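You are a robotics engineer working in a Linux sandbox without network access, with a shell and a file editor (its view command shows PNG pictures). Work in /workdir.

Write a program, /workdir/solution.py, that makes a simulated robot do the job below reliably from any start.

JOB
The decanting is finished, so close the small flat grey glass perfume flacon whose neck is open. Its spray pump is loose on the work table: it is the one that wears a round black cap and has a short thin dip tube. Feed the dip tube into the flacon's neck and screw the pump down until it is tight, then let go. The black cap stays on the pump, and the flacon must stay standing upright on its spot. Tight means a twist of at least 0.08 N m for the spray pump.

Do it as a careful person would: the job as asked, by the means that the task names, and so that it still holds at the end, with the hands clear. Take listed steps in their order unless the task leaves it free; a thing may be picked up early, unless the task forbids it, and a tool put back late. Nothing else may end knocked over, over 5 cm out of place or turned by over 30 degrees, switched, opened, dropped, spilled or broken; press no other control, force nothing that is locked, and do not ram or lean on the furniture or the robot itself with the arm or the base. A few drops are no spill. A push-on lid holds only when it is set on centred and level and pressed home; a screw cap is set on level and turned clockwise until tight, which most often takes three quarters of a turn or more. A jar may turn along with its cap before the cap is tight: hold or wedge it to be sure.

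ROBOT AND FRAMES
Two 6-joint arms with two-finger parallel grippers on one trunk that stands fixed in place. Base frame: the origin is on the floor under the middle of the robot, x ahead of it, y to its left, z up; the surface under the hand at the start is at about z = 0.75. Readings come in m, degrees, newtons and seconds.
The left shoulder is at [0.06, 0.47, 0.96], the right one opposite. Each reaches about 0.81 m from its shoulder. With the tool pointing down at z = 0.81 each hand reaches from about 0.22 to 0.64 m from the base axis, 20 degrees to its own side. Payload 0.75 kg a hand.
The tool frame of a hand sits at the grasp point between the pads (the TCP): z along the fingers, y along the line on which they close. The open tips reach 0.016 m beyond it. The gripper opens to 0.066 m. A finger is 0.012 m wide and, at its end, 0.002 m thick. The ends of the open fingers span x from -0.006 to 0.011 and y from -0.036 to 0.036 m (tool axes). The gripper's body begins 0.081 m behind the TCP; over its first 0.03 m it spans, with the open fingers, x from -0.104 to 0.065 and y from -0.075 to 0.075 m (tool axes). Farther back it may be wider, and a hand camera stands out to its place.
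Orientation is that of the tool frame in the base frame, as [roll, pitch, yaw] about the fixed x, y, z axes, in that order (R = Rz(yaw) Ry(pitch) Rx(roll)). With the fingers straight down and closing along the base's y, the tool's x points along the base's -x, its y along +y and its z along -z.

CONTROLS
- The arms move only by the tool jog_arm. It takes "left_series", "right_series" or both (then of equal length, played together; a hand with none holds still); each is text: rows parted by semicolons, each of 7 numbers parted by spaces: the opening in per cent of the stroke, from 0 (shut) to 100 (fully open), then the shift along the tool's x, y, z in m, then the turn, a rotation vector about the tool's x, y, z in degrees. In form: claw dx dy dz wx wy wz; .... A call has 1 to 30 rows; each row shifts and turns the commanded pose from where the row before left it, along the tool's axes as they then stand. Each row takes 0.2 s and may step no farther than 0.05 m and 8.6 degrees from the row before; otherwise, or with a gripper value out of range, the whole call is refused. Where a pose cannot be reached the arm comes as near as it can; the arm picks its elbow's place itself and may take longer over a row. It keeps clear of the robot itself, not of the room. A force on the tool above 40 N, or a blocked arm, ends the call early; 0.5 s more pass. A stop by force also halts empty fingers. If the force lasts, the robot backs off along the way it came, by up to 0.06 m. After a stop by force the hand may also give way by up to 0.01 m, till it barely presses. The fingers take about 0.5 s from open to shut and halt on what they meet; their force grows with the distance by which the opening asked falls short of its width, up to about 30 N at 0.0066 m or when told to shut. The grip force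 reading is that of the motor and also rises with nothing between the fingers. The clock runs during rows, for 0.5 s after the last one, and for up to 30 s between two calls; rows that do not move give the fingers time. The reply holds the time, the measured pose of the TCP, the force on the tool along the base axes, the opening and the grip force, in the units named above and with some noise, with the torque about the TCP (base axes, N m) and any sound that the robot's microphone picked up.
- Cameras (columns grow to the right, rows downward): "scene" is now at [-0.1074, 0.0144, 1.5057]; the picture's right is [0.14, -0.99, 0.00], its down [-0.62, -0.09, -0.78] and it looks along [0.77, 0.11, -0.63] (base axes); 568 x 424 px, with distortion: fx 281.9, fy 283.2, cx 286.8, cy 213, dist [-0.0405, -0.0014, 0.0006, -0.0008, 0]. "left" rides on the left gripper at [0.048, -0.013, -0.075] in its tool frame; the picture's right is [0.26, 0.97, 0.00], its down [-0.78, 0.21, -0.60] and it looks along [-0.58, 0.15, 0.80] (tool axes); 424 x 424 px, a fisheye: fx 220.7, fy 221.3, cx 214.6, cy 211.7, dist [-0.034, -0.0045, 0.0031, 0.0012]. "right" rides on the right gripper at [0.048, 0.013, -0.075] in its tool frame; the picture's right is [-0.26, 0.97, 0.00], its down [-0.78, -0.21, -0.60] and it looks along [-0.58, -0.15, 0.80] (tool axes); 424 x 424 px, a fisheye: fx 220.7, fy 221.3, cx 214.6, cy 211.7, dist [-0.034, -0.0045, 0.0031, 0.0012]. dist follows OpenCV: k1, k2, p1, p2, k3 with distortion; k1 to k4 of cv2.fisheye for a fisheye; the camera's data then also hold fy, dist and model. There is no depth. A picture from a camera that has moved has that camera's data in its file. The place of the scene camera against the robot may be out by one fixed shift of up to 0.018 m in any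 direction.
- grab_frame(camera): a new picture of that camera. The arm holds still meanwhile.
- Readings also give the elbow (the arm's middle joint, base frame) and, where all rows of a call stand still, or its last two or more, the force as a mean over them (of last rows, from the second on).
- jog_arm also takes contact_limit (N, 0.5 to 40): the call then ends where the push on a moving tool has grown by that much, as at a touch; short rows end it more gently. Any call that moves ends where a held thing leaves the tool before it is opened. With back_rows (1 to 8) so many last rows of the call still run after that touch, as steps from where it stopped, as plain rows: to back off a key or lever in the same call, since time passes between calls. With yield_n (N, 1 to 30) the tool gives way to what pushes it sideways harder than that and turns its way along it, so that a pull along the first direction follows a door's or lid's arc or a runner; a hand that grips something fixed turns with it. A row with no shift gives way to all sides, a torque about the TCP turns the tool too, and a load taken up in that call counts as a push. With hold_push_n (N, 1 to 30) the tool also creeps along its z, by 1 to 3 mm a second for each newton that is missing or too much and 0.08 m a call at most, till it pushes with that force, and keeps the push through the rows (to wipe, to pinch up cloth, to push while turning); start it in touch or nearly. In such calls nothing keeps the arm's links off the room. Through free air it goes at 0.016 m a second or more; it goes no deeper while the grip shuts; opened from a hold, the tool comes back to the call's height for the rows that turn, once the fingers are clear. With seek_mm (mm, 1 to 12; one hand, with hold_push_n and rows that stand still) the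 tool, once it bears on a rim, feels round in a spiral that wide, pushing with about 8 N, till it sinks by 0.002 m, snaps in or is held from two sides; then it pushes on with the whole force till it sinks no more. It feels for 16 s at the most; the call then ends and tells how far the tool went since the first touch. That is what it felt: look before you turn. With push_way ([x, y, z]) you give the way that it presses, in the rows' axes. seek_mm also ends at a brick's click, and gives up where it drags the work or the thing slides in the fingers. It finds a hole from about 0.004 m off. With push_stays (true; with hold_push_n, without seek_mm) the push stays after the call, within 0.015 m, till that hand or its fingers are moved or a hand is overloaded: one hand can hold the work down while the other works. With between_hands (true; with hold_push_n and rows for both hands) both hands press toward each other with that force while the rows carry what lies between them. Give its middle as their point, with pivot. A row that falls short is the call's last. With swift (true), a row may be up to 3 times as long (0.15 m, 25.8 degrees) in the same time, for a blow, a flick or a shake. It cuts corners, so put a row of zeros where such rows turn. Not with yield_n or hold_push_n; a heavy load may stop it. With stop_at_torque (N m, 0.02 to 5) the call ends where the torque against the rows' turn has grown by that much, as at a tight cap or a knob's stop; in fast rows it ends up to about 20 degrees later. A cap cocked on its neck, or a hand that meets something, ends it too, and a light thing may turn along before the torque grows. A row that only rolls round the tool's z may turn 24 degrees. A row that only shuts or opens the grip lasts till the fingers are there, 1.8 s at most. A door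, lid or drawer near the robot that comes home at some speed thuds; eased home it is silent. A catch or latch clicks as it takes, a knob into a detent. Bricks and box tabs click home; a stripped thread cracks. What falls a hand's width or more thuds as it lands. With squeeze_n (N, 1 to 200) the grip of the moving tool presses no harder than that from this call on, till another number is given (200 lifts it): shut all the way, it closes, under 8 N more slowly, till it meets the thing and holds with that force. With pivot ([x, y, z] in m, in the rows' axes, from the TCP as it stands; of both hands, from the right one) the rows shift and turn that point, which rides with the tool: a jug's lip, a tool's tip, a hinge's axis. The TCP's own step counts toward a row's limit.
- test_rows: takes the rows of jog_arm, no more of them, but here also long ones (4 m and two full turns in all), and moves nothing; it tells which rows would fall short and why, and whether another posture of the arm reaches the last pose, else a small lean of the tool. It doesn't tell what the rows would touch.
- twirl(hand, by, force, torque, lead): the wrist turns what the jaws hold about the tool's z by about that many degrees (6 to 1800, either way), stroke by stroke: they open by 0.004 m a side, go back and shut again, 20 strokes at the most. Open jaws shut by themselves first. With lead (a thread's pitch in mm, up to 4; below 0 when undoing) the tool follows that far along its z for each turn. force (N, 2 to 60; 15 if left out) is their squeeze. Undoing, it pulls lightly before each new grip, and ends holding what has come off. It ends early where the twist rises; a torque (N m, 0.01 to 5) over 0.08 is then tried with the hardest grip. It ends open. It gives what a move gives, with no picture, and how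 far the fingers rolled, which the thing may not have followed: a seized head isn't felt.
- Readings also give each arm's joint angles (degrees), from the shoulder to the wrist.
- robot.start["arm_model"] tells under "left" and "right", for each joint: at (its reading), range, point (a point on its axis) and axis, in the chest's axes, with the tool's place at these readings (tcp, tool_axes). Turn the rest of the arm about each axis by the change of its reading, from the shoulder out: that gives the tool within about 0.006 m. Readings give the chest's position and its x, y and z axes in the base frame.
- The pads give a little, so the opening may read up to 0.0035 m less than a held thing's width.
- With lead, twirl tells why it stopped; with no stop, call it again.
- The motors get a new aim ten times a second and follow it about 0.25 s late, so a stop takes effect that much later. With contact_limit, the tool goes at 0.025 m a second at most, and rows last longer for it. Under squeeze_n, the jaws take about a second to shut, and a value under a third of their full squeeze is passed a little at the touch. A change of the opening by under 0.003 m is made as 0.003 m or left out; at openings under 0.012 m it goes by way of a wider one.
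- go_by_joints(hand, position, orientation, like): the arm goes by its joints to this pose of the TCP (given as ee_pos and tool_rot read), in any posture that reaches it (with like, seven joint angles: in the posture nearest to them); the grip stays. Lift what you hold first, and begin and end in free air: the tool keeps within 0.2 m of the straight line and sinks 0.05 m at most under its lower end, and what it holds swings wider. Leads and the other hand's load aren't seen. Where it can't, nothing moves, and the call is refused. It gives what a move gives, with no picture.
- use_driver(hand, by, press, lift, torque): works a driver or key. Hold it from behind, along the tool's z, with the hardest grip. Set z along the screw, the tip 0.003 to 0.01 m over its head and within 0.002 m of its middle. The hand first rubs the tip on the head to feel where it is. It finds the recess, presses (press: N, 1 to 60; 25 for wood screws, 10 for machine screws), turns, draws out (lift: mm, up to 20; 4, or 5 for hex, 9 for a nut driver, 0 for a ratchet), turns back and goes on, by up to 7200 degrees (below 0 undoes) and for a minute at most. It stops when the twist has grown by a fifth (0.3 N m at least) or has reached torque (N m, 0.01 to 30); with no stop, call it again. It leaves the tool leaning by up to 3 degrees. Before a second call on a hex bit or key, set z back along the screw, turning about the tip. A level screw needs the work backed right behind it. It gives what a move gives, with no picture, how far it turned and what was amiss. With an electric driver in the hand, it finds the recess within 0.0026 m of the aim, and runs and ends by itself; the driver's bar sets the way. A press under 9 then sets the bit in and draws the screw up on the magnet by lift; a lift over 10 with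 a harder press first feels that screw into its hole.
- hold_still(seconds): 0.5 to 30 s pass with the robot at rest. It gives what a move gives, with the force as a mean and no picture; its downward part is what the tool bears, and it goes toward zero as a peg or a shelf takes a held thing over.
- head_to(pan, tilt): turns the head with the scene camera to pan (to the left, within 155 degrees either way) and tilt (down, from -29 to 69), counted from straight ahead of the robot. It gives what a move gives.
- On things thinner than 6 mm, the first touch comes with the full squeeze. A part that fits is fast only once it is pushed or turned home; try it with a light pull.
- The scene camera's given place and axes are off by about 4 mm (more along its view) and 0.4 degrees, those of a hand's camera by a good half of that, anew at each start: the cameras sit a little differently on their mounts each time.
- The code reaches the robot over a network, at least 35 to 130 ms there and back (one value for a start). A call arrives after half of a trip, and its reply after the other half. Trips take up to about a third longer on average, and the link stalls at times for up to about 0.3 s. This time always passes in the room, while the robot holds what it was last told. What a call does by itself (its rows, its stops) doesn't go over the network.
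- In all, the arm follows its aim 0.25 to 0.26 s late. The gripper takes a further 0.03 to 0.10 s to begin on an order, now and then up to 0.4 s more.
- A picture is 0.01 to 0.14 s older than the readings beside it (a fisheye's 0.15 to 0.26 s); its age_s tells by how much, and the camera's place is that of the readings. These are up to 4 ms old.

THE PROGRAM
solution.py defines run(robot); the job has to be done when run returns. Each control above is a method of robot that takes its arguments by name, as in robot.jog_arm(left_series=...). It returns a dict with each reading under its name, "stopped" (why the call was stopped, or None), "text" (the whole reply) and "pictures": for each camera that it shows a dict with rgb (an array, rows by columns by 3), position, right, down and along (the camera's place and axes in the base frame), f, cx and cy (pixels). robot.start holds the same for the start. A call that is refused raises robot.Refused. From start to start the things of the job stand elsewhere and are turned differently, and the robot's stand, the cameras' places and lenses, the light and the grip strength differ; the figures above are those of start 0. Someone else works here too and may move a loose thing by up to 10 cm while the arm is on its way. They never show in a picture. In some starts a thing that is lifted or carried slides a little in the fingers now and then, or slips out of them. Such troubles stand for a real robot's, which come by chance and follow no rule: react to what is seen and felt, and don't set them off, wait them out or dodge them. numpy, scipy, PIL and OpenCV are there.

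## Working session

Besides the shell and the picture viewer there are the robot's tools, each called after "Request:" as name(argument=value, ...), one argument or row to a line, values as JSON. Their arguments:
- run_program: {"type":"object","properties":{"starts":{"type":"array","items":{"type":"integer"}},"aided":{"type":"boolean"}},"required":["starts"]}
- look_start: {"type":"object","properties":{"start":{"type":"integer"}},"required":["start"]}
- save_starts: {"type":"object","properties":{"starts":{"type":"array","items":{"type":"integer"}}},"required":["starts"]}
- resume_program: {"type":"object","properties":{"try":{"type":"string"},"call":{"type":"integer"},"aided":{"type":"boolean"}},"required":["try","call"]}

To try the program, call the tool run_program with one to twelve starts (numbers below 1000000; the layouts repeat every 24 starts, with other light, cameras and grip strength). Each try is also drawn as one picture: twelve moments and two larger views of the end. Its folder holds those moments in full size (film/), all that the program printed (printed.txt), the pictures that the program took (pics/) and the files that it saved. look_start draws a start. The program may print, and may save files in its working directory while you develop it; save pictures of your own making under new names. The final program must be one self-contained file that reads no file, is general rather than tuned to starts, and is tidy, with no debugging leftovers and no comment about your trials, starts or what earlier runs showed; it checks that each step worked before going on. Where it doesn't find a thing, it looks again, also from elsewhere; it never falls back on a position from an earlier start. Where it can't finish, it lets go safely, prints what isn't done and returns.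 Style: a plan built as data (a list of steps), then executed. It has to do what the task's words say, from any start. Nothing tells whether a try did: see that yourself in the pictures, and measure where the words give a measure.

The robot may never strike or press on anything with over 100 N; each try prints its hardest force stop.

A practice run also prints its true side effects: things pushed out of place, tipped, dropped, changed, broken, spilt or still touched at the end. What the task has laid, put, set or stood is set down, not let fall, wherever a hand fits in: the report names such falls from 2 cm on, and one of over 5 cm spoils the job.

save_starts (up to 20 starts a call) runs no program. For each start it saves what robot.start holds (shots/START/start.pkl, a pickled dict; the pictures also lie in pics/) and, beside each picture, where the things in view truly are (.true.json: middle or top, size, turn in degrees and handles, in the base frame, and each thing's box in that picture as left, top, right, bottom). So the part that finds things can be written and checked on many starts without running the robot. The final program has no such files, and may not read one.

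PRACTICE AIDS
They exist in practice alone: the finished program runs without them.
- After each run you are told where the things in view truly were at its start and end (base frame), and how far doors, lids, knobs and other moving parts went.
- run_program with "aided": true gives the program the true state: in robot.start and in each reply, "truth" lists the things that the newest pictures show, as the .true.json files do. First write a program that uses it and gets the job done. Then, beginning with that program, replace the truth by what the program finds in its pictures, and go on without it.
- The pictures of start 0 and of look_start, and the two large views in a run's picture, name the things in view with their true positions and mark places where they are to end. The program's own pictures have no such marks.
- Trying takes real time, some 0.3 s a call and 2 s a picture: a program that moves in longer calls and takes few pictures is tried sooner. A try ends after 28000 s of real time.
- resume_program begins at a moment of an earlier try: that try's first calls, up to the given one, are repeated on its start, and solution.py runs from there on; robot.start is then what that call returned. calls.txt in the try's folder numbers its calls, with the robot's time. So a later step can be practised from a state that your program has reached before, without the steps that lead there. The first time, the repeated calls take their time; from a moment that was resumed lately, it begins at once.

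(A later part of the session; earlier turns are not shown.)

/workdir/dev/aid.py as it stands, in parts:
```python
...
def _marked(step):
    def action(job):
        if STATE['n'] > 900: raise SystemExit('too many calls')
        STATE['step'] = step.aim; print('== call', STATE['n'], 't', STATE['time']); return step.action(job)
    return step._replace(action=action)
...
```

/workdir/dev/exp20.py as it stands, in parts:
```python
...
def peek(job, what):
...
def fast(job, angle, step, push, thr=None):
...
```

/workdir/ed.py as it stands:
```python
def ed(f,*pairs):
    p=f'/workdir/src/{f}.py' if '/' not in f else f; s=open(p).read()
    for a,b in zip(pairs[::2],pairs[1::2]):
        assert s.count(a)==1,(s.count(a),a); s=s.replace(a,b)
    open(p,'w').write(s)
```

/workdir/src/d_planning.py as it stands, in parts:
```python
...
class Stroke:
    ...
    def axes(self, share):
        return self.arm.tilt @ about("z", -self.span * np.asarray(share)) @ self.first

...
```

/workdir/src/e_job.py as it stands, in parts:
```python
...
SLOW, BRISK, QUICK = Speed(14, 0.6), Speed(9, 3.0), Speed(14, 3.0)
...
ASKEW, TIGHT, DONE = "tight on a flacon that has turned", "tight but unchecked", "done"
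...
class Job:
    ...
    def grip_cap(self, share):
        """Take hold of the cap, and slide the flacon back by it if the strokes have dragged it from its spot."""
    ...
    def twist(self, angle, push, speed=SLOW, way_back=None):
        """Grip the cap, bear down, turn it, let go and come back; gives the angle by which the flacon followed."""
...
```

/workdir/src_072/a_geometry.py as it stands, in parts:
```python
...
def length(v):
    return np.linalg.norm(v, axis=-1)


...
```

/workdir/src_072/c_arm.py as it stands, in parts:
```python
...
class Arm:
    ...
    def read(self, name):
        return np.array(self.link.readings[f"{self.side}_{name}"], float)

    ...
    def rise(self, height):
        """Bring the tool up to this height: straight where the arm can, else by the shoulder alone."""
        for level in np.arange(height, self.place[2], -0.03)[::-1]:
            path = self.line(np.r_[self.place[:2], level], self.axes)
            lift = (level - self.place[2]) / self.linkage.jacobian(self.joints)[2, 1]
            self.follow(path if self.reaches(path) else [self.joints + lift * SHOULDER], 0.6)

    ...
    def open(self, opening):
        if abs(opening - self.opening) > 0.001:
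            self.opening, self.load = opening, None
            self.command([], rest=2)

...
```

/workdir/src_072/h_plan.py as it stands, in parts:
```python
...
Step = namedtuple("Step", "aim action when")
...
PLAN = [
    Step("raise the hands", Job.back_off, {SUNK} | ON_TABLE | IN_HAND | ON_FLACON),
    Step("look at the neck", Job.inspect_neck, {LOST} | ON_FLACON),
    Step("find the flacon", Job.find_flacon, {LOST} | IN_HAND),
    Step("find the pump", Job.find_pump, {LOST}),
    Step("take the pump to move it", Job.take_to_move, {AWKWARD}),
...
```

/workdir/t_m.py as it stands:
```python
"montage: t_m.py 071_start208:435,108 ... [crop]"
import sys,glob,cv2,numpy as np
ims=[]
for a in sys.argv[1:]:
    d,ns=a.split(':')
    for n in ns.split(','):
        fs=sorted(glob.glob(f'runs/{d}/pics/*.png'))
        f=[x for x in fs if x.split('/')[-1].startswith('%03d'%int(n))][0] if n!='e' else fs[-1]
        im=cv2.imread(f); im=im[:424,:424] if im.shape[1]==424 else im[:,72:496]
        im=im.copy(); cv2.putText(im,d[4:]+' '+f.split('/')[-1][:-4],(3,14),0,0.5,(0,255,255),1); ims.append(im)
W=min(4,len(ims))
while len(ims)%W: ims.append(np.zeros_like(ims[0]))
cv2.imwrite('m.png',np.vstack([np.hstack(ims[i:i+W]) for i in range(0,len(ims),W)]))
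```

View /workdir/m.png

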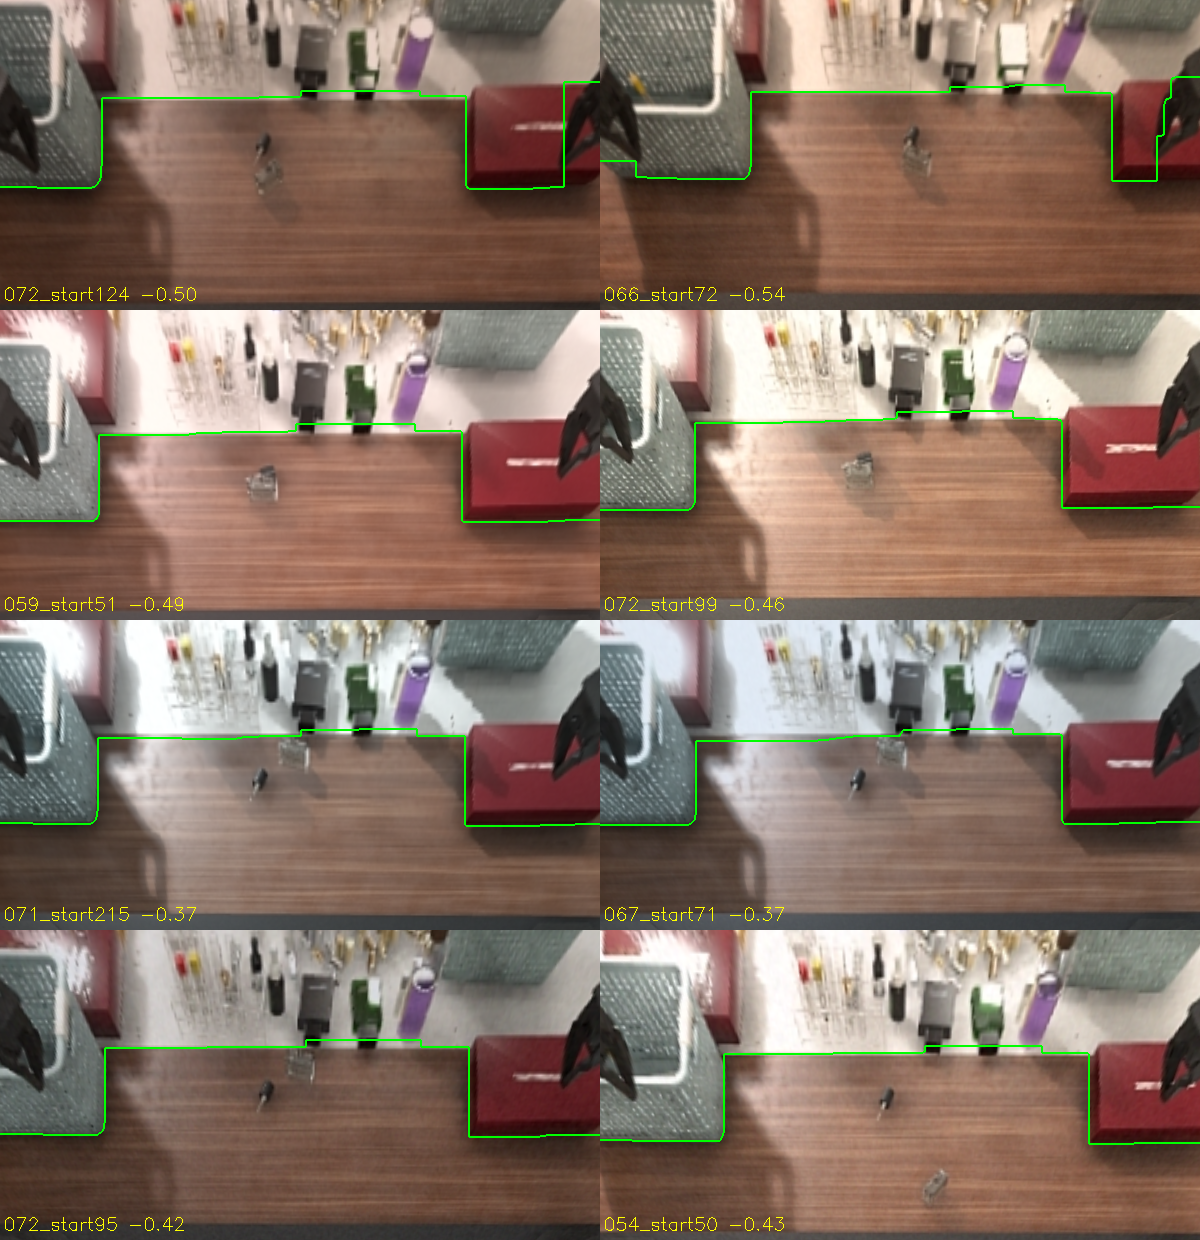

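```bash
cd /workdir && ls runs/073_start99/pics/*.png | head -14 | xargs -n1 basename | tr '\n' ' '; echo; ls runs/073_start215/pics/*.png | head -40 | xargs -n1 basename | tr '\n' ' '; sed -n 75,107p runs/073_start215/debug.txt | cut -c1-170;  sed -n 140,175p runs/073_start215/debug.txt | cut -c1-170
```

```text
000_left.png 000_right.png 000_scene.png 005_scene.png 007_left.png 012_left.png 014_left.png 017_left.png 019_left.png 023_left.png 027_left.png 033_left.png 046_scene.png 050_left.png 
000_left.png 000_right.png 000_scene.png 005_scene.png 008_left.png 011_left.png 014_left.png 018_left.png 021_left.png 041_left.png 045_left.png 046_left.png 049_left.png 069_left.png 074_left.png 077_left.png 080_left.png 084_left.png 096_left.png 099_left.png 105_right.png 106_left.png 108_left.png 112_left.png 113_left.png 114_right.png 121_scene.png 123_right.png 129_right.png 130_left.png 136_scene.png 138_right.png 139_left.png 143_left.png 155_left.png 159_left.png 162_left.png 166_left.png 168_left.png 178_left.png     move left to [458.2  90.1 798. ] miss [-1.   0.5  0.1] F [ 2. -2.  5.] call 65
  [66 t=85] left C[454  86 760] y-19 t90 F[512   4 776] y-107 t0 P[445  62 760] y-19 t90
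      pump 1.14 moved [1.6 2.5 8.6] err [4.2 0.7 9.6] ax [-0.23 -0.97  0.  ] 
    move left to [459.   92.4 782. ] miss [ 0.2  0.1 -0.3] F [-13.   8.   3.] call 69
  [70 t=89] left C[454  86 760] y-19 t90 F[512   4 776] y-107 t0 P[445  62 760] y-19 t90
      pump 1.29 moved [2.  0.8 2.4] err [5.5 1.2 3.4] ax [-0.24 -0.97  0.  ] 
    lower True by 9.4 [461.7  93.  772.3] [ 0.  6. 12.] call 78
    relax [461.7  93.  772.3] [ 0.  6. 12.] -> [461.5  93.2 772.3] [13. -6. -0.] strain [ 0.7  0.  -0.9  0.  -0.5 -1.4] call 79
  [80 t=98] left C[454  86 760] y-19 t90 F[512   4 776] y-107 t0 P[445  62 760] y-19 t90
      pump 1.13 moved [0.6 0.8 9. ] err [ 5.9  1.9 10. ] ax [-0.23 -0.97  0.  ] 
    shut ('left', 0.0201, 33.3, array([0.4615, 0.0931, 0.7724]), array([ 4.6, -1.9, -0.8]))
    move left to [461.5  93.1 847.4] miss [-2.2  1.3 -1.9] F [-1.  0. -8.] call 82
  [83 t=100] left C[452  88 833] y-18 t89 F[512   4 776] y-107 t0 P[444  64 833] y-18 t89
      pump 1.12 moved [-0.5  0.6  0. ] err [5.4 1.3 6.9] ax [-0.24 -0.97 -0.01] 
      pump 1.23 moved [-0.3  0.   0. ] err [5.6 0.7 6.9] ax [-0.25 -0.97  0.06] 
      seek pump 1.21 moved [-0.1  0.2  0.8] err [5.8 0.9 7.7] ax [-0.25 -0.97  0.05]
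hold the pump over the neck
== call 83 t 100.5
    plan_feed (np.int64(340), array([ 0.512, -0.102,  0.867]), array([ 0.2 ,  0.74, -0.64]), array([0.17, 0.62, 0.77]))
  [87 t=115] right C[468   6 875] y-127 t4 F[512   4 776] y-107 t0 P[469   6 850] y-127 t4
      seek open 0.91 moved [-6.3 -4.  16.1] err [ 6.3 -7.3 16.1] ax [ 0.03 -0.03  1.  ]
  [88 t=115] left C[468   5 875] y-127 t4 F[512   4 776] y-107 t0 P[469   6 850] y-127 t4
      seek open 0.62 moved [-30.4  19.3   6.3] err [-17.9  16.1   6.3] ax [0.05 0.08 1.  ]
    move left to [441.5  39.1 879.5] miss [-2.2  1.1 -4.1] F [ 10. -13.  -7.] call 89
  [90 t=119] left C[437  23 874] y-127 t4 F[512   4 776] y-107 t0 P[438  24 849] y-127 t4
      seek open 0.70 moved [-11.7   1.8   5.9] err [-29.5  18.    5.9] ax [-0.02 -0.05  1.  ]
    move left to [476.8  23.8 878.4] miss [ 0.1 -1.  -0.7] F [-7. 13.  3.] call 92
  [93 t=123] left C[475   6 877] y-127 t4 F[512   4 776] y-107 t0 P[476   7 852] y-127 t4
      flacon 0.36 moved [ 1.3 -4.1  7.2] err [-28.2  13.9  13.1] ax [-0.02 -0.04  1.  ] yaw -24
      flacon 0.59 moved [ 3.2  2.8 -0.2] err [-25.   16.7  12.9] ax [-0.01  0.    1.  ] yaw -26
      pump 0.58 moved [-0.1 -0.4 -1. ] err [ 7.4 14.6 -5.8] ax [-0.  0. -1.] 
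      pump 0.62 moved [-0.8 -3.1 -1.4] err [ 6.7 11.9 -6.2] ax [ 0.01  0.06 -1.  ] 
      seek pump 0.64 moved [-1.7 -3.1 -1. ] err [ 5.8 11.9 -5.9] ax [ 0.01  0.06 -1.  ]
raise the hands
== call 108 t 161.7
find the flacon
== call 109 t 166.3
  [113 t=177] scene C[ 287  371 1023] y-125 t58 F[512   4 776] y-107 t0 P[ 269  382 1010] y-125 t58
      search flacon 0.30/0.16 [524.6   6.4 802. ] az 71
  [115 t=182] right C[ 286  372 1023] y-125 t58 F[512   4 776] y-107 t0 P[ 268  383 1009] y-125 t58
      search flacon 0.79/0.07 [512.5   2.8 802. ] az 71
      seek closed 0.92 moved [ 2.3 -3.6  4.6] err [ 2.8 -4.9  4.6] ax [ 0.05 -0.05  1.  ]
      closed 0.92 moved [ 0.  -0.3  0.7] err [ 2.9 -5.2  5.3] ax [ 0.05 -0.06  1.  ] yaw -1
      search flacon 0.30/0.00 [524.5   6.4 802. ] az 72
lay the pump within reach
== call 115 t 182.2
  [116 t=182] left C[ 286  372 1023] y-125 t58 F[512   4 776] y-107 t0 P[ 268  383 1009] y-125 t58
      pump 1.23 moved [-0.6  0.2 -0.4] err [-4.4 -4.5 -1.2] ax [-0.77  0.37 -0.52] 
      pump 1.23 moved [-0.7  0.3 -0.4] err [-4.4 -4.4 -1.3] ax [-0.77  0.36 -0.52] 
      seek pump 1.27 moved [-0.1  0.2 -1.9] err [-3.8 -4.5 -2.7] ax [-0.79  0.37 -0.5 ]
  [119 t=194] left C[445  89 832] y-20 t86 F[512   4 776] y-107 t0 P[437  65 830] y-20 t86
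      pump 1.24 moved [ 0.2  0.8 -0. ] err [4.3 0.8 5.7] ax [-0.26 -0.96  0.  ] 
      pump 1.24 moved [-0.   0.8 -0. ] err [4.2 0.8 5.7] ax [-0.26 -0.97  0.01] 
      seek pump 1.24 moved [-0.   0.8  0. ] err [4.2 0.8 5.7] ax [-0.26 -0.97  0.01]
    move left to [451.7  95.2 779. ] miss [-1.4  0.2  0.4] F [-12.   8.   6.] call 120
    lower True by 7.1 [451.6  94.8 772.3] [-6.  3.  8.] call 125
    relax [451.6  94.8 772.3] [-6.  3.  8.] -> [450.5  95.3 772.9] [ 2. -2. -1.] strain [-0.5  0.   0.8  1.6 -2.  -2.6] call 126
    move left to [450.8  95.7 847.9] miss [0.  0.4 0.1] F [-1. -1. -9.] call 129
  [130 t=207] left C[443  89 760] y-20 t90 F[512   4 776] y-107 t0 P[434  65 760] y-20 t90
      search pump 1.24/0.33 [443.5  85.5 761. ] az -106
      pump 1.24 moved [0.6 0.2 6.4] err [ 1.1 -3.3  7.4] ax [-0.27 -0.96  0.  ] 
    plan_feed_grip [(0.0, 'left', [35, 180]), (inf, 'right', [35, 180])]
take the pump to feed it
== call 130 t 206.8
    plan_feed_grip [(0.0, 'left', [35, 180]), (inf, 'right', [35, 180])]
  [133 t=211] left C[443  89 760] y-20 t90 F[512   4 776] y-107 t0 P[434  65 760] y-20 t90
      search pump 1.26/0.58 [444.7  86.6 761. ] az -105
      pump 1.26 moved [0.5 0.2 6.4] err [ 2.2 -2.2  7.4] ax [-0.27 -0.96  0.  ] 
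      search flacon 0.57/0.09 [526.7   4.8 802. ] az 81
```

```bash
cd /workdir && python t_m.py 073_start99:19,23,27,33 073_start215:106,112,123,130
```

```text
(no output)
```

View /workdir/m.png

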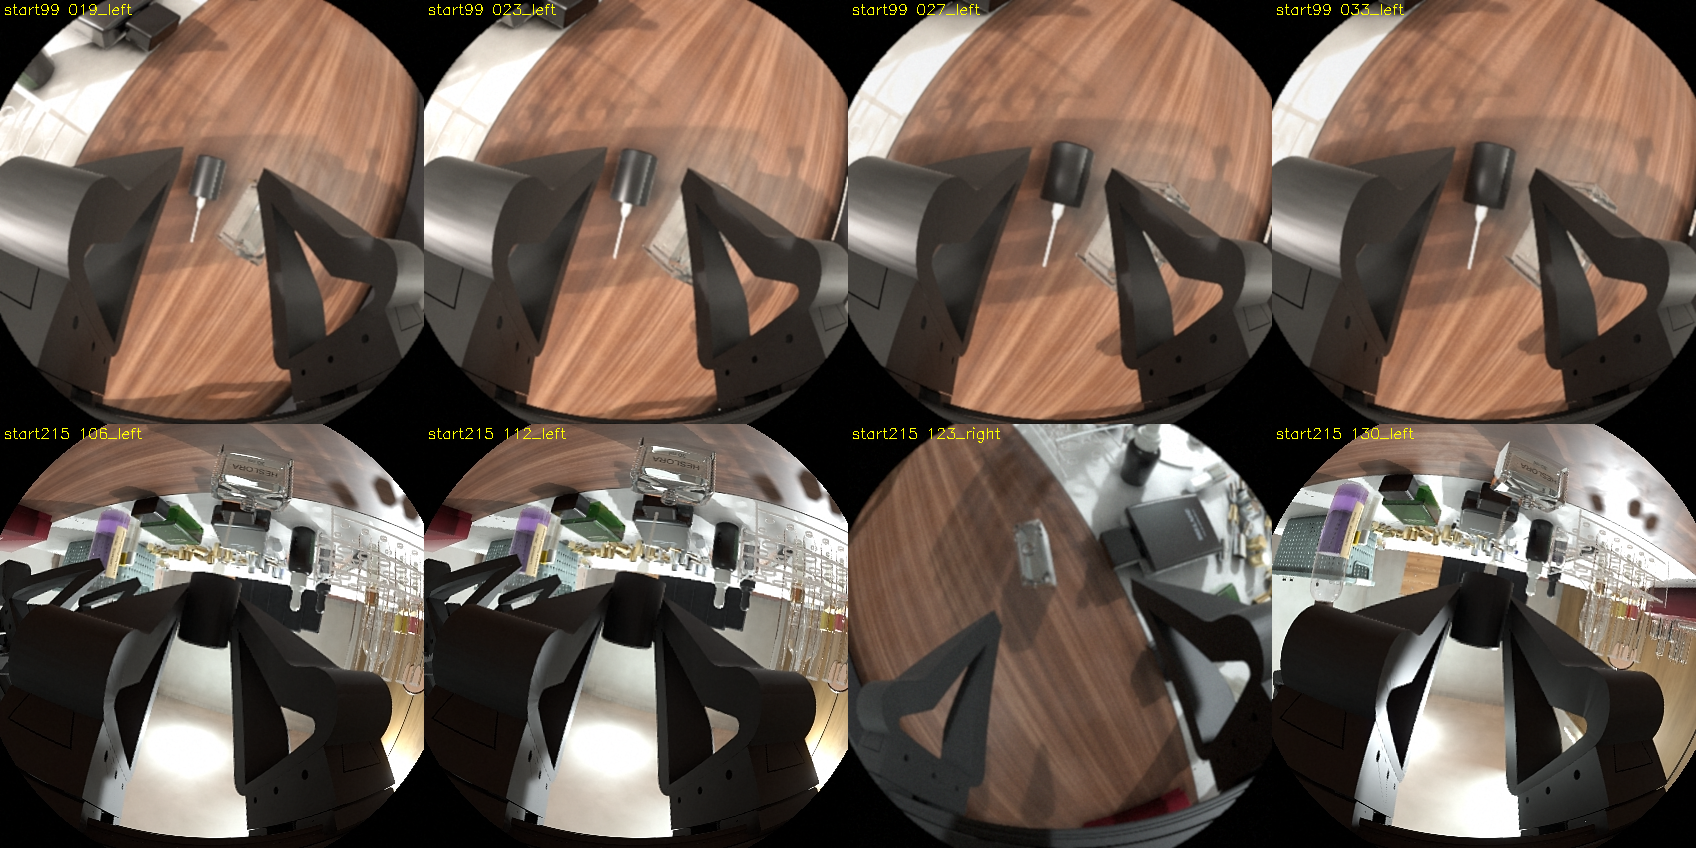

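```bash
cd /workdir && python - <<'E'
from ed import ed
ed('d_planning','length(error) < 0.035','length(error) < 0.045')
E
cat build.sh; sed -n 120,160p dev/aid.py; for f in exp19 exp20 exp21; do echo "#### $f"; cat dev/$f.py; done
```

```text
#!/bin/bash
cd /workdir; cat src/*.py > solution.py
for f in "$@"; do cat dev/$f.py >> solution.py; done
python -c "import ast;ast.parse(open('solution.py').read())" && wc -l solution.py
    return step._replace(action=action)
PLAN[:] = [_marked(s) for s in PLAN]
_run = run
def run(robot):
    out = sys.stdout; sys.stdout = open('debug.txt', 'w')
    try:
        if robot.start['time'] > 1: resume(robot)
        _run(robot)
    except BaseException: traceback.print_exc(file=sys.stdout)
    finally:
        pickle.dump((LOG, PICS), open('log.pkl', 'wb')); sys.stdout.close(); sys.stdout = out
        print(''.join(open('debug.txt').readlines()[-1:])[:200])

def resume(robot):
    aims = {}; print(robot.start.keys())
    if 'arm_model' not in robot.start: robot.start['arm_model'] = pickle.load(open('/workdir/shots/0/start.pkl', 'rb'))['arm_model']
    for side in ('left', 'right'):
        place = np.array(robot.start[side + '_ee_pos']) + 0.02 * UP; rot = robot.start[side + '_tool_rot']
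        r = robot.go_by_joints(hand=side, position=list(place), orientation=list(rot), like=list(robot.start[side + '_joint angles'])); robot.start.update(r)
        aims[side] = Linkage(robot.start, side).joints(place, Rotation.from_euler('xyz', rot, degrees=True).as_matrix())
    robot.start['pictures'] = {c: robot.grab_frame(camera=c)['pictures'][c] for c in ('scene', 'left', 'right')}
    _init = Job.__init__
    def init(self, robot):
        _init(self, robot); self.state = ON_NECK
        for arm in self.arms: arm.aim = aims[arm.side]; print(arm.side, 'strain', arm.strain)
        F = [t for t in robot.grab_frame(camera='left')['truth'] + robot.grab_frame(camera='right')['truth'] if t['name'] == 'small perfume flacon'][0]
        self.table.flacon = Sight(np.array(F['centre']) + 0.026 * UP + [0.004, -0.004, 0], about('z', F['yaw']), 1)
        self.feeds = [0]
    Job.__init__ = init
EXTRA = 0; CHEAT = False; PEEK = False
#### exp19

HEARD = []
_call2 = Link.call
def call2(self, control, **a):
    r = _call2(self, control, **a)
    for l in r.get('text', '').split('\n'):
        if l.startswith('heard'):
            if not HEARD: print('TEST keys', [k for k in r if not k.startswith(('left', 'right'))], r.get('heard'))
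            HEARD.extend(l[6:].replace(',', ' ').split())
    return r
Link.call = call2
def things(job, cam=None):
    out = {}
    for cam in (job.arm.side, job.other(job.arm).side):
        r = job.link.call('grab_frame', camera=cam)['truth']
        for t in r:
            if t['name'] in ('small perfume flacon', 'round flacon cap'): out[NAMES[t['name']]] = t
        for t in r:
            if t['name'] == 'spray pump' and 'F' in out and length((np.array(t['centre']) - out['F']['centre'])[:2]) < 0.012: out['P'] = t
        if 'P' in out and 'F' in out: break
    return out
def off(): return [h for h in ['snap'] + HEARD if h in ('pop', 'snap')][-1] == 'pop'
def peek(job, what):
    arm = job.arm; st = job.stroke
    for force, tilt, which in ((15, 8, 1), (15, 12, 1), (20, 12, 0), (20, 16, 1), (25, 16, 0)):
        f0 = STATE['truth']['F'][0]; shares = np.linspace(0, 1, 11); share = shares[np.argmax(np.abs(st.axes(shares)[:, :, 1] @ heading(job.yaw)))]
        place, axes = st.pose(share)
        arm.move(place + 0.003 * UP, axes, 0.002); arm.move(place - 0.004 * UP, axes, 0.001); arm.open(0.028); arm.lower(0.016)
        arm.shut(30); start, axes = arm.place, arm.axes
        try:
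            arm.bear_along([], force)
            way = axes[:, which]; pivot = job.cap.place - 0.014 * UP
            for sign in (1, -1):
                R = turn(way * tilt * sign); arm.bear_along(arm.line(pivot + R @ (start - pivot), R @ axes), force, 0.5)
                if off(): break
        except Setback as e: print('TEST', e)
        arm.relax(); arm.move(start + 0.004 * UP, axes)
        if off():
            arm.move(start + 0.035 * UP, axes); t = things(job)
            print('TEST', what, 'rel %.0f' % wrap(t['F']['yaw'] - t['P']['yaw']) if 'P' in t else 'noP', 'fl', t['F']['yaw'], t['F']['centre'], 'cap tilt', t['C']['tilt'])
            job.rel0 = wrap(t['F']['yaw'] - t['P']['yaw']); job.touch = min((start - place)[2], -0.012); job.share = share
            side = unit((MIDWAY - start) * LEVEL) if length((MIDWAY - start)[:2]) > 0.05 else np.array([0, -arm.linkage.sign, 0.])
            arm.move(start + 0.05 * UP); arm.move(start + 0.05 * UP + 0.08 * side); arm.open(0.046); arm.move(start + 0.05 * UP)
            st.shift((np.array(t['F']['centre']) - f0) * LEVEL); return True
        arm.move(start); job.release_cap(); arm.move(arm.place + 0.008 * UP); job.come_round()
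    print('TEST', what, 'no pop')
def fast(job, angle, step, push, thr=None):
    arm, st = job.arm, job.stroke; t0 = STATE['truth']; angle = min(angle, st.span)
    job.grip_cap(); arm.bear_along([], push); F0 = arm.read('ft_force'); T0 = arm.read('ft_torque')[2]
    shares = np.linspace(0, angle / st.span, 1 + int(np.ceil(angle / step))); places, axes = st.pose(shares)
    joints = arm.linkage.joints(places + np.outer(shares, st.pull), axes); path = np.array([arm.joints, *(joints[1:] - joints[0] + arm.joints)])
    speed = np.gradient(path, axis=0)
    loaded, moving = np.sign(arm.linkage.bearing(path[0], push)), np.clip(np.abs(speed) / 0.15 - 0.5, 0, 1)
    strains = moving * np.sign(speed) + (1 - moving) * loaded
    a0 = arm.axes; tt = STATE['time']
    stopped = arm.command([arm.lead(*pair, push) for pair in zip(path, strains)], 3.1, swift=True, **({'stop_at_torque': thr} if thr else {}))
    F = arm.read('ft_force'); got = length(turn_vector(arm.axes @ a0.T)); tt = STATE['time'] - tt
    job.release_cap(); job.come_round(); t1 = STATE['truth']
    print('TEST    fast', angle, step, push, 'thr', thr, (stopped or '---')[:50], 'hand %.0f in %.1f s cap %.0f fl %.0f' % (got, tt, (t0['C'][1] - t1['C'][1]) % 360, wrap(t0['F'][1] - t1['F'][1])), 'moved', _mm(t1['F'][0] - t0['F'][0])[:2], 'F', F0.round(), F.round(), 'T0 %.2f' % T0, 'POP' if off() else '')
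    return stopped
def tq(arm, n=5):
    T = []
    for _ in range(n): arm.command([], rest=1); T.append(-arm.read('ft_torque') @ arm.axes[:, 2])
    return np.mean(T)
def roll(arm, degrees, step=4, **k):
    sign = np.sign(arm.linkage.jacobian(arm.joints)[5, 5]); n = int(np.ceil(abs(degrees) / step))
    return arm.command([arm.aim - np.eye(6)[5] * degrees * sign * i / n for i in range(1, n + 1)], 1.0, **k)
def now(job):
    t = things(job); return '%+.0f(fl%.0f)' % (wrap(t['F']['yaw'] - t['P']['yaw'] - job.rel0), -t['F']['yaw'])
def collar(job, push):
    arm = job.arm; place, axes = job.stroke.pose(np.clip(job.share, 0.3, 0.7))
    arm.move(place + 0.004 * UP, axes, 0.002); arm.move(place + (job.touch + 0.003) * UP, axes, 0.001); arm.relax(); arm.shut(30); arm.relax()
    arm.open(0.03); arm.shut(30); z = arm.place[2]; arm.bear_along([], push)
    print('TEST gripped', arm.read('gripper_width'), 'lean %.0f' % np.degrees(np.arccos(-arm.axes[2, 2])), now(job), 'sank', _mm(z - arm.place[2]))
    return z
def gauge(job):
    arm = job.arm; z = collar(job, 18)
    rows = []
    for s in (-2, -2, -3, -4, -6, -10, -10, -10): roll(arm, s); rows.append('%.0f@%s' % (100 * tq(arm), now(job)))
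    print('TEST loosen', *rows)
    for push in (4, 10, 18):
        arm.relax(); arm.bear_along([], push); rows = []
        for s in (5, 3, -5, -3, 5, 3, -5, -3): roll(arm, s); rows.append('%.0f' % (100 * tq(arm, 4)))
        print('TEST running push', push, *rows, now(job), 'sank', _mm(z - arm.place[2]), 'Fz %.0f' % arm.read('ft_force')[2])
    rows = []
    for s in (10, 6, 4, 4, 4) + (3,) * 10: roll(arm, s, 2); rows.append('%.0f@%s' % (100 * tq(arm), now(job)))
    print('TEST tighten', *rows, 'sank', _mm(z - arm.place[2]))
    job.release_cap()
def variants(job):
    job.state = DONE
    print('TEST lean %.0f span %d' % (np.degrees(np.arccos(-job.arm.axes[2, 2])), job.stroke.span))
    for _ in range(2): fast(job, 120, 24, 28)
    for thr in (0.08, 0.10, 0.12, 0.14): fast(job, 72, 24, 28, thr)
    peek(job, 'strong')
    job.arm.rise(0.9)
PLAN[:] = [s if 'tighten' not in s.aim else _marked(Step('variants', variants, {THREADED})) for s in PLAN]
#### exp20

HEARD = []
_call2 = Link.call
def call2(self, control, **a):
    r = _call2(self, control, **a)
    for l in r.get('text', '').split('\n'):
        if l.startswith('heard'):
            if not HEARD: print('TEST keys', [k for k in r if not k.startswith(('left', 'right'))], r.get('heard'))
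            HEARD.extend(l[6:].replace(',', ' ').split())
    return r
Link.call = call2
def things(job, cam=None):
    out = {}
    for cam in (job.arm.side, job.other(job.arm).side):
        r = job.link.call('grab_frame', camera=cam)['truth']
        for t in r:
            if t['name'] in ('small perfume flacon', 'round flacon cap'): out[NAMES[t['name']]] = t
        for t in r:
            if t['name'] == 'spray pump' and 'F' in out and length((np.array(t['centre']) - out['F']['centre'])[:2]) < 0.012: out['P'] = t
        if 'P' in out and 'F' in out: break
    return out
def off(): return [h for h in ['snap'] + HEARD if h in ('pop', 'snap')][-1] == 'pop'
def peek(job, what):
    arm = job.arm; st = job.stroke
    for force, tilt, which in ((15, 8, 1), (15, 12, 1), (20, 12, 0), (20, 16, 1), (25, 16, 0)):
        HEARD[:] = ['snap']; shares = np.linspace(0, 1, 11); share = shares[np.argmax(np.abs(st.axes(shares)[:, :, 1] @ heading(job.yaw)))]
        place, axes = st.pose(share)
        arm.move(place + 0.003 * UP, axes, 0.002); arm.move(place - 0.004 * UP, axes, 0.001); arm.open(0.028); arm.lower(0.016)
        arm.shut(30); start, axes = arm.place, arm.axes
        try:
            arm.bear_along([], force)
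            way = axes[:, which]; pivot = job.cap.place - 0.014 * UP
            for sign in (1, -1):
                R = turn(way * tilt * sign); arm.bear_along(arm.line(pivot + R @ (start - pivot), R @ axes), force, 0.5)
                if off(): break
        except Setback as e: print('TEST', e)
        arm.relax(); arm.move(start + 0.004 * UP, axes)
        if 'pop' in HEARD:
            arm.move(start + 0.013 * UP, axes); t = things(job)
            if t['C']['centre'][2] - t['F']['centre'][2] > 0.037:
                if 'P' not in t: arm.move(start + 0.018 * UP, axes); t = things(job)
                print('TEST', what, 'rel %.0f' % wrap(t['F']['yaw'] - t['P']['yaw']) if 'P' in t else 'noP', 'fl', t['F']['yaw'], t['F']['centre'], 'cap', t['C']['centre'], t['C']['tilt'])
                arm.move(start + 0.007 * UP, axes); arm.lower(0.010); job.release_cap(); arm.move(arm.place + 0.008 * UP); job.come_round()
                for f in (15, 22, 30):
                    if not off(): break
                    job.grip_cap(); arm.bear_along([], f); job.release_cap(); job.come_round()
                print('TEST   back', HEARD, STATE['truth']['C'][0][2]); return True
        arm.move(start); job.release_cap(); arm.move(arm.place + 0.008 * UP); job.come_round()
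    print('TEST', what, 'no pop')
def fast(job, angle, step, push, thr=None):
    arm, st = job.arm, job.stroke; t0 = STATE['truth']; angle = min(angle, st.span)
    job.grip_cap(); arm.bear_along([], push); F0 = arm.read('ft_force'); T0 = arm.read('ft_torque')[2]
    shares = np.linspace(0, angle / st.span, 1 + int(np.ceil(angle / step))); places, axes = st.pose(shares)
    joints = arm.linkage.joints(places + np.outer(shares, st.pull), axes); path = np.array([arm.joints, *(joints[1:] - joints[0] + arm.joints)])
    speed = np.gradient(path, axis=0)
    loaded, moving = np.sign(arm.linkage.bearing(path[0], push)), np.clip(np.abs(speed) / 0.15 - 0.5, 0, 1)
    strains = moving * np.sign(speed) + (1 - moving) * loaded
    a0 = arm.axes; tt = STATE['time']
    stopped = arm.command([arm.lead(*pair, push) for pair in zip(path, strains)], 3.1 if step < 30 else 9, swift=True, **({'stop_at_torque': thr} if thr else {}))
    F = arm.read('ft_force'); got = length(turn_vector(arm.axes @ a0.T)); tt = STATE['time'] - tt
    job.release_cap(); job.come_round(); t1 = STATE['truth']
    print('TEST    fast', angle, step, push, 'thr', thr, (stopped or '---')[:50], 'hand %.0f in %.1f s cap %.0f fl %.0f' % (got, tt, (t0['C'][1] - t1['C'][1]) % 360, wrap(t0['F'][1] - t1['F'][1])), 'moved', _mm(t1['F'][0] - t0['F'][0])[:2], 'F', F0.round(), F.round(), 'T0 %.2f' % T0, 'POP' if off() else '')
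    return stopped
def tq(arm, n=5):
    T = []
    for _ in range(n): arm.command([], rest=1); T.append(-arm.read('ft_torque') @ arm.axes[:, 2])
    return np.mean(T)
def roll(arm, degrees, step=4, **k):
    sign = np.sign(arm.linkage.jacobian(arm.joints)[5, 5]); n = int(np.ceil(abs(degrees) / step))
    return arm.command([arm.aim - np.eye(6)[5] * degrees * sign * i / n for i in range(1, n + 1)], 1.0, **k)
def now(job):
    t = things(job); return '%+.0f(fl%.0f)' % (wrap(t['F']['yaw'] - t['P']['yaw'] - job.rel0), -t['F']['yaw'])
def collar(job, push):
    arm = job.arm; place, axes = job.stroke.pose(np.clip(job.share, 0.3, 0.7))
    arm.move(place + 0.004 * UP, axes, 0.002); arm.move(place + (job.touch + 0.003) * UP, axes, 0.001); arm.relax(); arm.shut(30); arm.relax()
    arm.open(0.03); arm.shut(30); z = arm.place[2]; arm.bear_along([], push)
    print('TEST gripped', arm.read('gripper_width'), 'lean %.0f' % np.degrees(np.arccos(-arm.axes[2, 2])), now(job), 'sank', _mm(z - arm.place[2]))
    return z
def gauge(job):
    arm = job.arm; z = collar(job, 18)
    rows = []
    for s in (-2, -2, -3, -4, -6, -10, -10, -10): roll(arm, s); rows.append('%.0f@%s' % (100 * tq(arm), now(job)))
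    print('TEST loosen', *rows)
    for push in (4, 10, 18):
        arm.relax(); arm.bear_along([], push); rows = []
        for s in (5, 3, -5, -3, 5, 3, -5, -3): roll(arm, s); rows.append('%.0f' % (100 * tq(arm, 4)))
        print('TEST running push', push, *rows, now(job), 'sank', _mm(z - arm.place[2]), 'Fz %.0f' % arm.read('ft_force')[2])
    rows = []
    for s in (10, 6, 4, 4, 4) + (3,) * 10: roll(arm, s, 2); rows.append('%.0f@%s' % (100 * tq(arm), now(job)))
    print('TEST tighten', *rows, 'sank', _mm(z - arm.place[2]))
    job.release_cap()
def variants(job):
    job.state = DONE
    print('TEST lean %.0f span %d' % (np.degrees(np.arccos(-job.arm.axes[2, 2])), job.stroke.span))
    job.twist(100, 12); peek(job, 'slow')
    for step in (8, 14, 24, 24): fast(job, 120, step, 18); peek(job, 'step %d' % step)
    arm = job.arm
    for _ in range(2):
        job.grip_cap(); arm.bear_along([], 18); claw = '0 0 0 0 0 0 '; t = STATE['time']; a0 = arm.aim.copy()
        try: job.link.call('jog_arm', **{arm.side + '_series': ';'.join([claw + '48'] * 2 + [claw + '0'])}, swift=True); arm.aim = arm.aim - np.eye(6)[5] * 96 * np.sign(arm.linkage.jacobian(arm.joints)[5, 5]); print('TEST roll 48 ok', STATE['time'] - t, (arm.aim - arm.joints).round(1))
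        except Setback as e: print('TEST', e); job.release_cap(); job.come_round(); break
        job.release_cap(); job.come_round()
    else: peek(job, 'roll 48')
    job.arm.rise(0.9)
PLAN[:] = [s if 'tighten' not in s.aim else _marked(Step('variants', variants, {THREADED})) for s in PLAN]
#### exp21

HEARD = []
_call2 = Link.call
def call2(self, control, **a):
    r = _call2(self, control, **a)
    for l in r.get('text', '').split('\n'):
        if l.startswith('heard'):
            if not HEARD: print('TEST keys', [k for k in r if not k.startswith(('left', 'right'))], r.get('heard'))
            HEARD.extend(l[6:].replace(',', ' ').split())
    return r
Link.call = call2
def things(job, cam=None):
    out = {}
    for cam in (job.arm.side, job.other(job.arm).side):
        r = job.link.call('grab_frame', camera=cam)['truth']
        for t in r:
            if t['name'] in ('small perfume flacon', 'round flacon cap'): out[NAMES[t['name']]] = t
        for t in r:
            if t['name'] == 'spray pump' and 'F' in out and length((np.array(t['centre']) - out['F']['centre'])[:2]) < 0.012: out['P'] = t
        if 'P' in out and 'F' in out: break
    return out
def off(): return [h for h in ['snap'] + HEARD if h in ('pop', 'snap')][-1] == 'pop'
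def peek(job, what):
    arm = job.arm; st = job.stroke
    for force, tilt, which in ((15, 8, 1), (15, 12, 1), (20, 12, 0), (20, 16, 1), (25, 16, 0)):
        f0 = STATE['truth']['F'][0]; shares = np.linspace(0, 1, 11); share = shares[np.argmax(np.abs(st.axes(shares)[:, :, 1] @ heading(job.yaw)))]
        place, axes = st.pose(share)
        arm.move(place + 0.003 * UP, axes, 0.002); arm.move(place - 0.004 * UP, axes, 0.001); arm.open(0.028); arm.lower(0.016)
        arm.shut(30); start, axes = arm.place, arm.axes
        try:
            arm.bear_along([], force)
            way = axes[:, which]; pivot = job.cap.place - 0.014 * UP
            for sign in (1, -1):
                R = turn(way * tilt * sign); arm.bear_along(arm.line(pivot + R @ (start - pivot), R @ axes), force, 0.5)
                if off(): break
        except Setback as e: print('TEST', e)
        arm.relax(); arm.move(start + 0.004 * UP, axes)
        if off():
            arm.move(start + 0.035 * UP, axes); t = things(job)
            print('TEST', what, 'rel %.0f' % wrap(t['F']['yaw'] - t['P']['yaw']) if 'P' in t else 'noP', 'fl', t['F']['yaw'], t['F']['centre'], 'cap tilt', t['C']['tilt'])
            job.rel0 = wrap(t['F']['yaw'] - t['P']['yaw']); job.touch = min((start - place)[2], -0.012); job.share = share
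            side = unit((MIDWAY - start) * LEVEL) if length((MIDWAY - start)[:2]) > 0.05 else np.array([0, -arm.linkage.sign, 0.])
            arm.move(start + 0.05 * UP); arm.move(start + 0.05 * UP + 0.08 * side); arm.open(0.046); arm.move(start + 0.05 * UP)
            st.shift((np.array(t['F']['centre']) - f0) * LEVEL); return True
        arm.move(start); job.release_cap(); arm.move(arm.place + 0.008 * UP); job.come_round()
    print('TEST', what, 'no pop')
def fast(job, angle, step, push, thr=None):
    arm, st = job.arm, job.stroke; t0 = STATE['truth']; angle = min(angle, st.span)
    job.grip_cap(); arm.bear_along([], push); F0 = arm.read('ft_force'); T0 = arm.read('ft_torque')[2]
    shares = np.linspace(0, angle / st.span, 1 + int(np.ceil(angle / step))); places, axes = st.pose(shares)
    joints = arm.linkage.joints(places + np.outer(shares, st.pull), axes); path = np.array([arm.joints, *(joints[1:] - joints[0] + arm.joints)])
    speed = np.gradient(path, axis=0)
    loaded, moving = np.sign(arm.linkage.bearing(path[0], push)), np.clip(np.abs(speed) / 0.15 - 0.5, 0, 1)
    strains = moving * np.sign(speed) + (1 - moving) * loaded
    a0 = arm.axes; tt = STATE['time']
    stopped = arm.command([arm.lead(*pair, push) for pair in zip(path, strains)], 3.1, swift=True, **({'stop_at_torque': thr} if thr else {}))
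    F = arm.read('ft_force'); got = length(turn_vector(arm.axes @ a0.T)); tt = STATE['time'] - tt
    job.release_cap(); job.come_round(); t1 = STATE['truth']
    print('TEST    fast', angle, step, push, 'thr', thr, (stopped or '---')[:50], 'hand %.0f in %.1f s cap %.0f fl %.0f' % (got, tt, (t0['C'][1] - t1['C'][1]) % 360, wrap(t0['F'][1] - t1['F'][1])), 'moved', _mm(t1['F'][0] - t0['F'][0])[:2], 'F', F0.round(), F.round(), 'T0 %.2f' % T0, 'POP' if off() else '')
    return stopped
def tq(arm, n=5):
    T = []
    for _ in range(n): arm.command([], rest=1); T.append(-arm.read('ft_torque') @ arm.axes[:, 2])
    return np.mean(T)
def roll(arm, degrees, step=4, **k):
    sign = np.sign(arm.linkage.jacobian(arm.joints)[5, 5]); n = int(np.ceil(abs(degrees) / step))
    return arm.command([arm.aim - np.eye(6)[5] * degrees * sign * i / n for i in range(1, n + 1)], 1.0, **k)
def now(job):
    t = things(job); return '%+.0f(fl%.0f)' % (wrap(t['F']['yaw'] - t['P']['yaw'] - job.rel0), -t['F']['yaw'])
def collar(job, push):
    arm = job.arm; place, axes = job.stroke.pose(np.clip(job.share, 0.3, 0.7))
    arm.move(place + 0.004 * UP, axes, 0.002); arm.move(place + (job.touch + 0.003) * UP, axes, 0.001); arm.relax(); arm.shut(30); arm.relax()
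    arm.open(0.03); arm.shut(30); z = arm.place[2]; arm.bear_along([], push)
    print('TEST gripped', arm.read('gripper_width'), 'lean %.0f' % np.degrees(np.arccos(-arm.axes[2, 2])), now(job), 'sank', _mm(z - arm.place[2]))
    return z
def gauge(job):
    arm = job.arm; z = collar(job, 18)
    rows = []
    for s in (-2, -2, -3, -4, -6, -10, -10, -10): roll(arm, s); rows.append('%.0f@%s' % (100 * tq(arm), now(job)))
    print('TEST loosen', *rows)
    for push in (4, 10, 18):
        arm.relax(); arm.bear_along([], push); rows = []
        for s in (5, 3, -5, -3, 5, 3, -5, -3): roll(arm, s); rows.append('%.0f' % (100 * tq(arm, 4)))
        print('TEST running push', push, *rows, now(job), 'sank', _mm(z - arm.place[2]), 'Fz %.0f' % arm.read('ft_force')[2])
    rows = []
    for s in (10, 6, 4, 4, 4) + (3,) * 10: roll(arm, s, 2); rows.append('%.0f@%s' % (100 * tq(arm), now(job)))
    print('TEST tighten', *rows, 'sank', _mm(z - arm.place[2]))
    job.release_cap()
def pop_cap(job):
    arm = job.arm; st = job.stroke
    if STATE.get('popped'): return
    STATE['popped'] = True
    for force, tilt, which in ((15, 8, 1), (15, 12, 1), (20, 12, 0), (20, 16, 1), (25, 16, 0)):
        shares = np.linspace(0, 1, 11); share = shares[np.argmax(np.abs(st.axes(shares)[:, :, 1] @ heading(job.yaw)))]
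        place, axes = st.pose(share)
        arm.move(place + 0.003 * UP, axes, 0.002); arm.move(place - 0.004 * UP, axes, 0.001); arm.open(0.028); arm.lower(0.016)
        arm.shut(30); start, axes = arm.place, arm.axes
        arm.bear_along([], force)
        way = axes[:, which]; pivot = job.cap.place - 0.014 * UP
        for sign in (1, -1):
            R = turn(way * tilt * sign); arm.bear_along(arm.line(pivot + R @ (start - pivot), R @ axes), force, 0.5)
            if off(): break
        arm.relax(); arm.move(start + 0.002 * UP, axes)
        job.release_cap(); arm.move(arm.place + 0.008 * UP); job.come_round()
        if off(): print('TEST popped', STATE['truth']); return
PLAN.insert([s.aim for s in PLAN].index('tighten the pump'), _marked(Step('pop', pop_cap, {THREADED})))
```

```bash
cd /workdir && python - <<'E'
s=open('dev/exp20.py').read()
s=s[:s.index('def fast(')].replace('job.grip_cap()','job.grip_cap(0.0)')
s+='''
def variants(job):
    job.state = DONE
    print('TEST lean %.0f span %d' % (np.degrees(np.arccos(-job.arm.axes[2, 2])), job.stroke.span))
    peek(job, 'final'); job.link.popped = False
    for push, speed in ((22, BRISK), (24, QUICK), (24, QUICK)):
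        try: print('TEST twist', push, job.twist(110, push, speed))
        except Setback as e: print('TEST', e); job.link.popped = False
    peek(job, 'more')
    job.arm.rise(0.9)
PLAN.insert([s.aim for s in PLAN].index('let go'), _marked(Step('variants', variants, {TIGHT})))
'''
open('dev/exp22.py','w').write(s)
E
./build.sh aid exp22
```

```text
1981 solution.py
```

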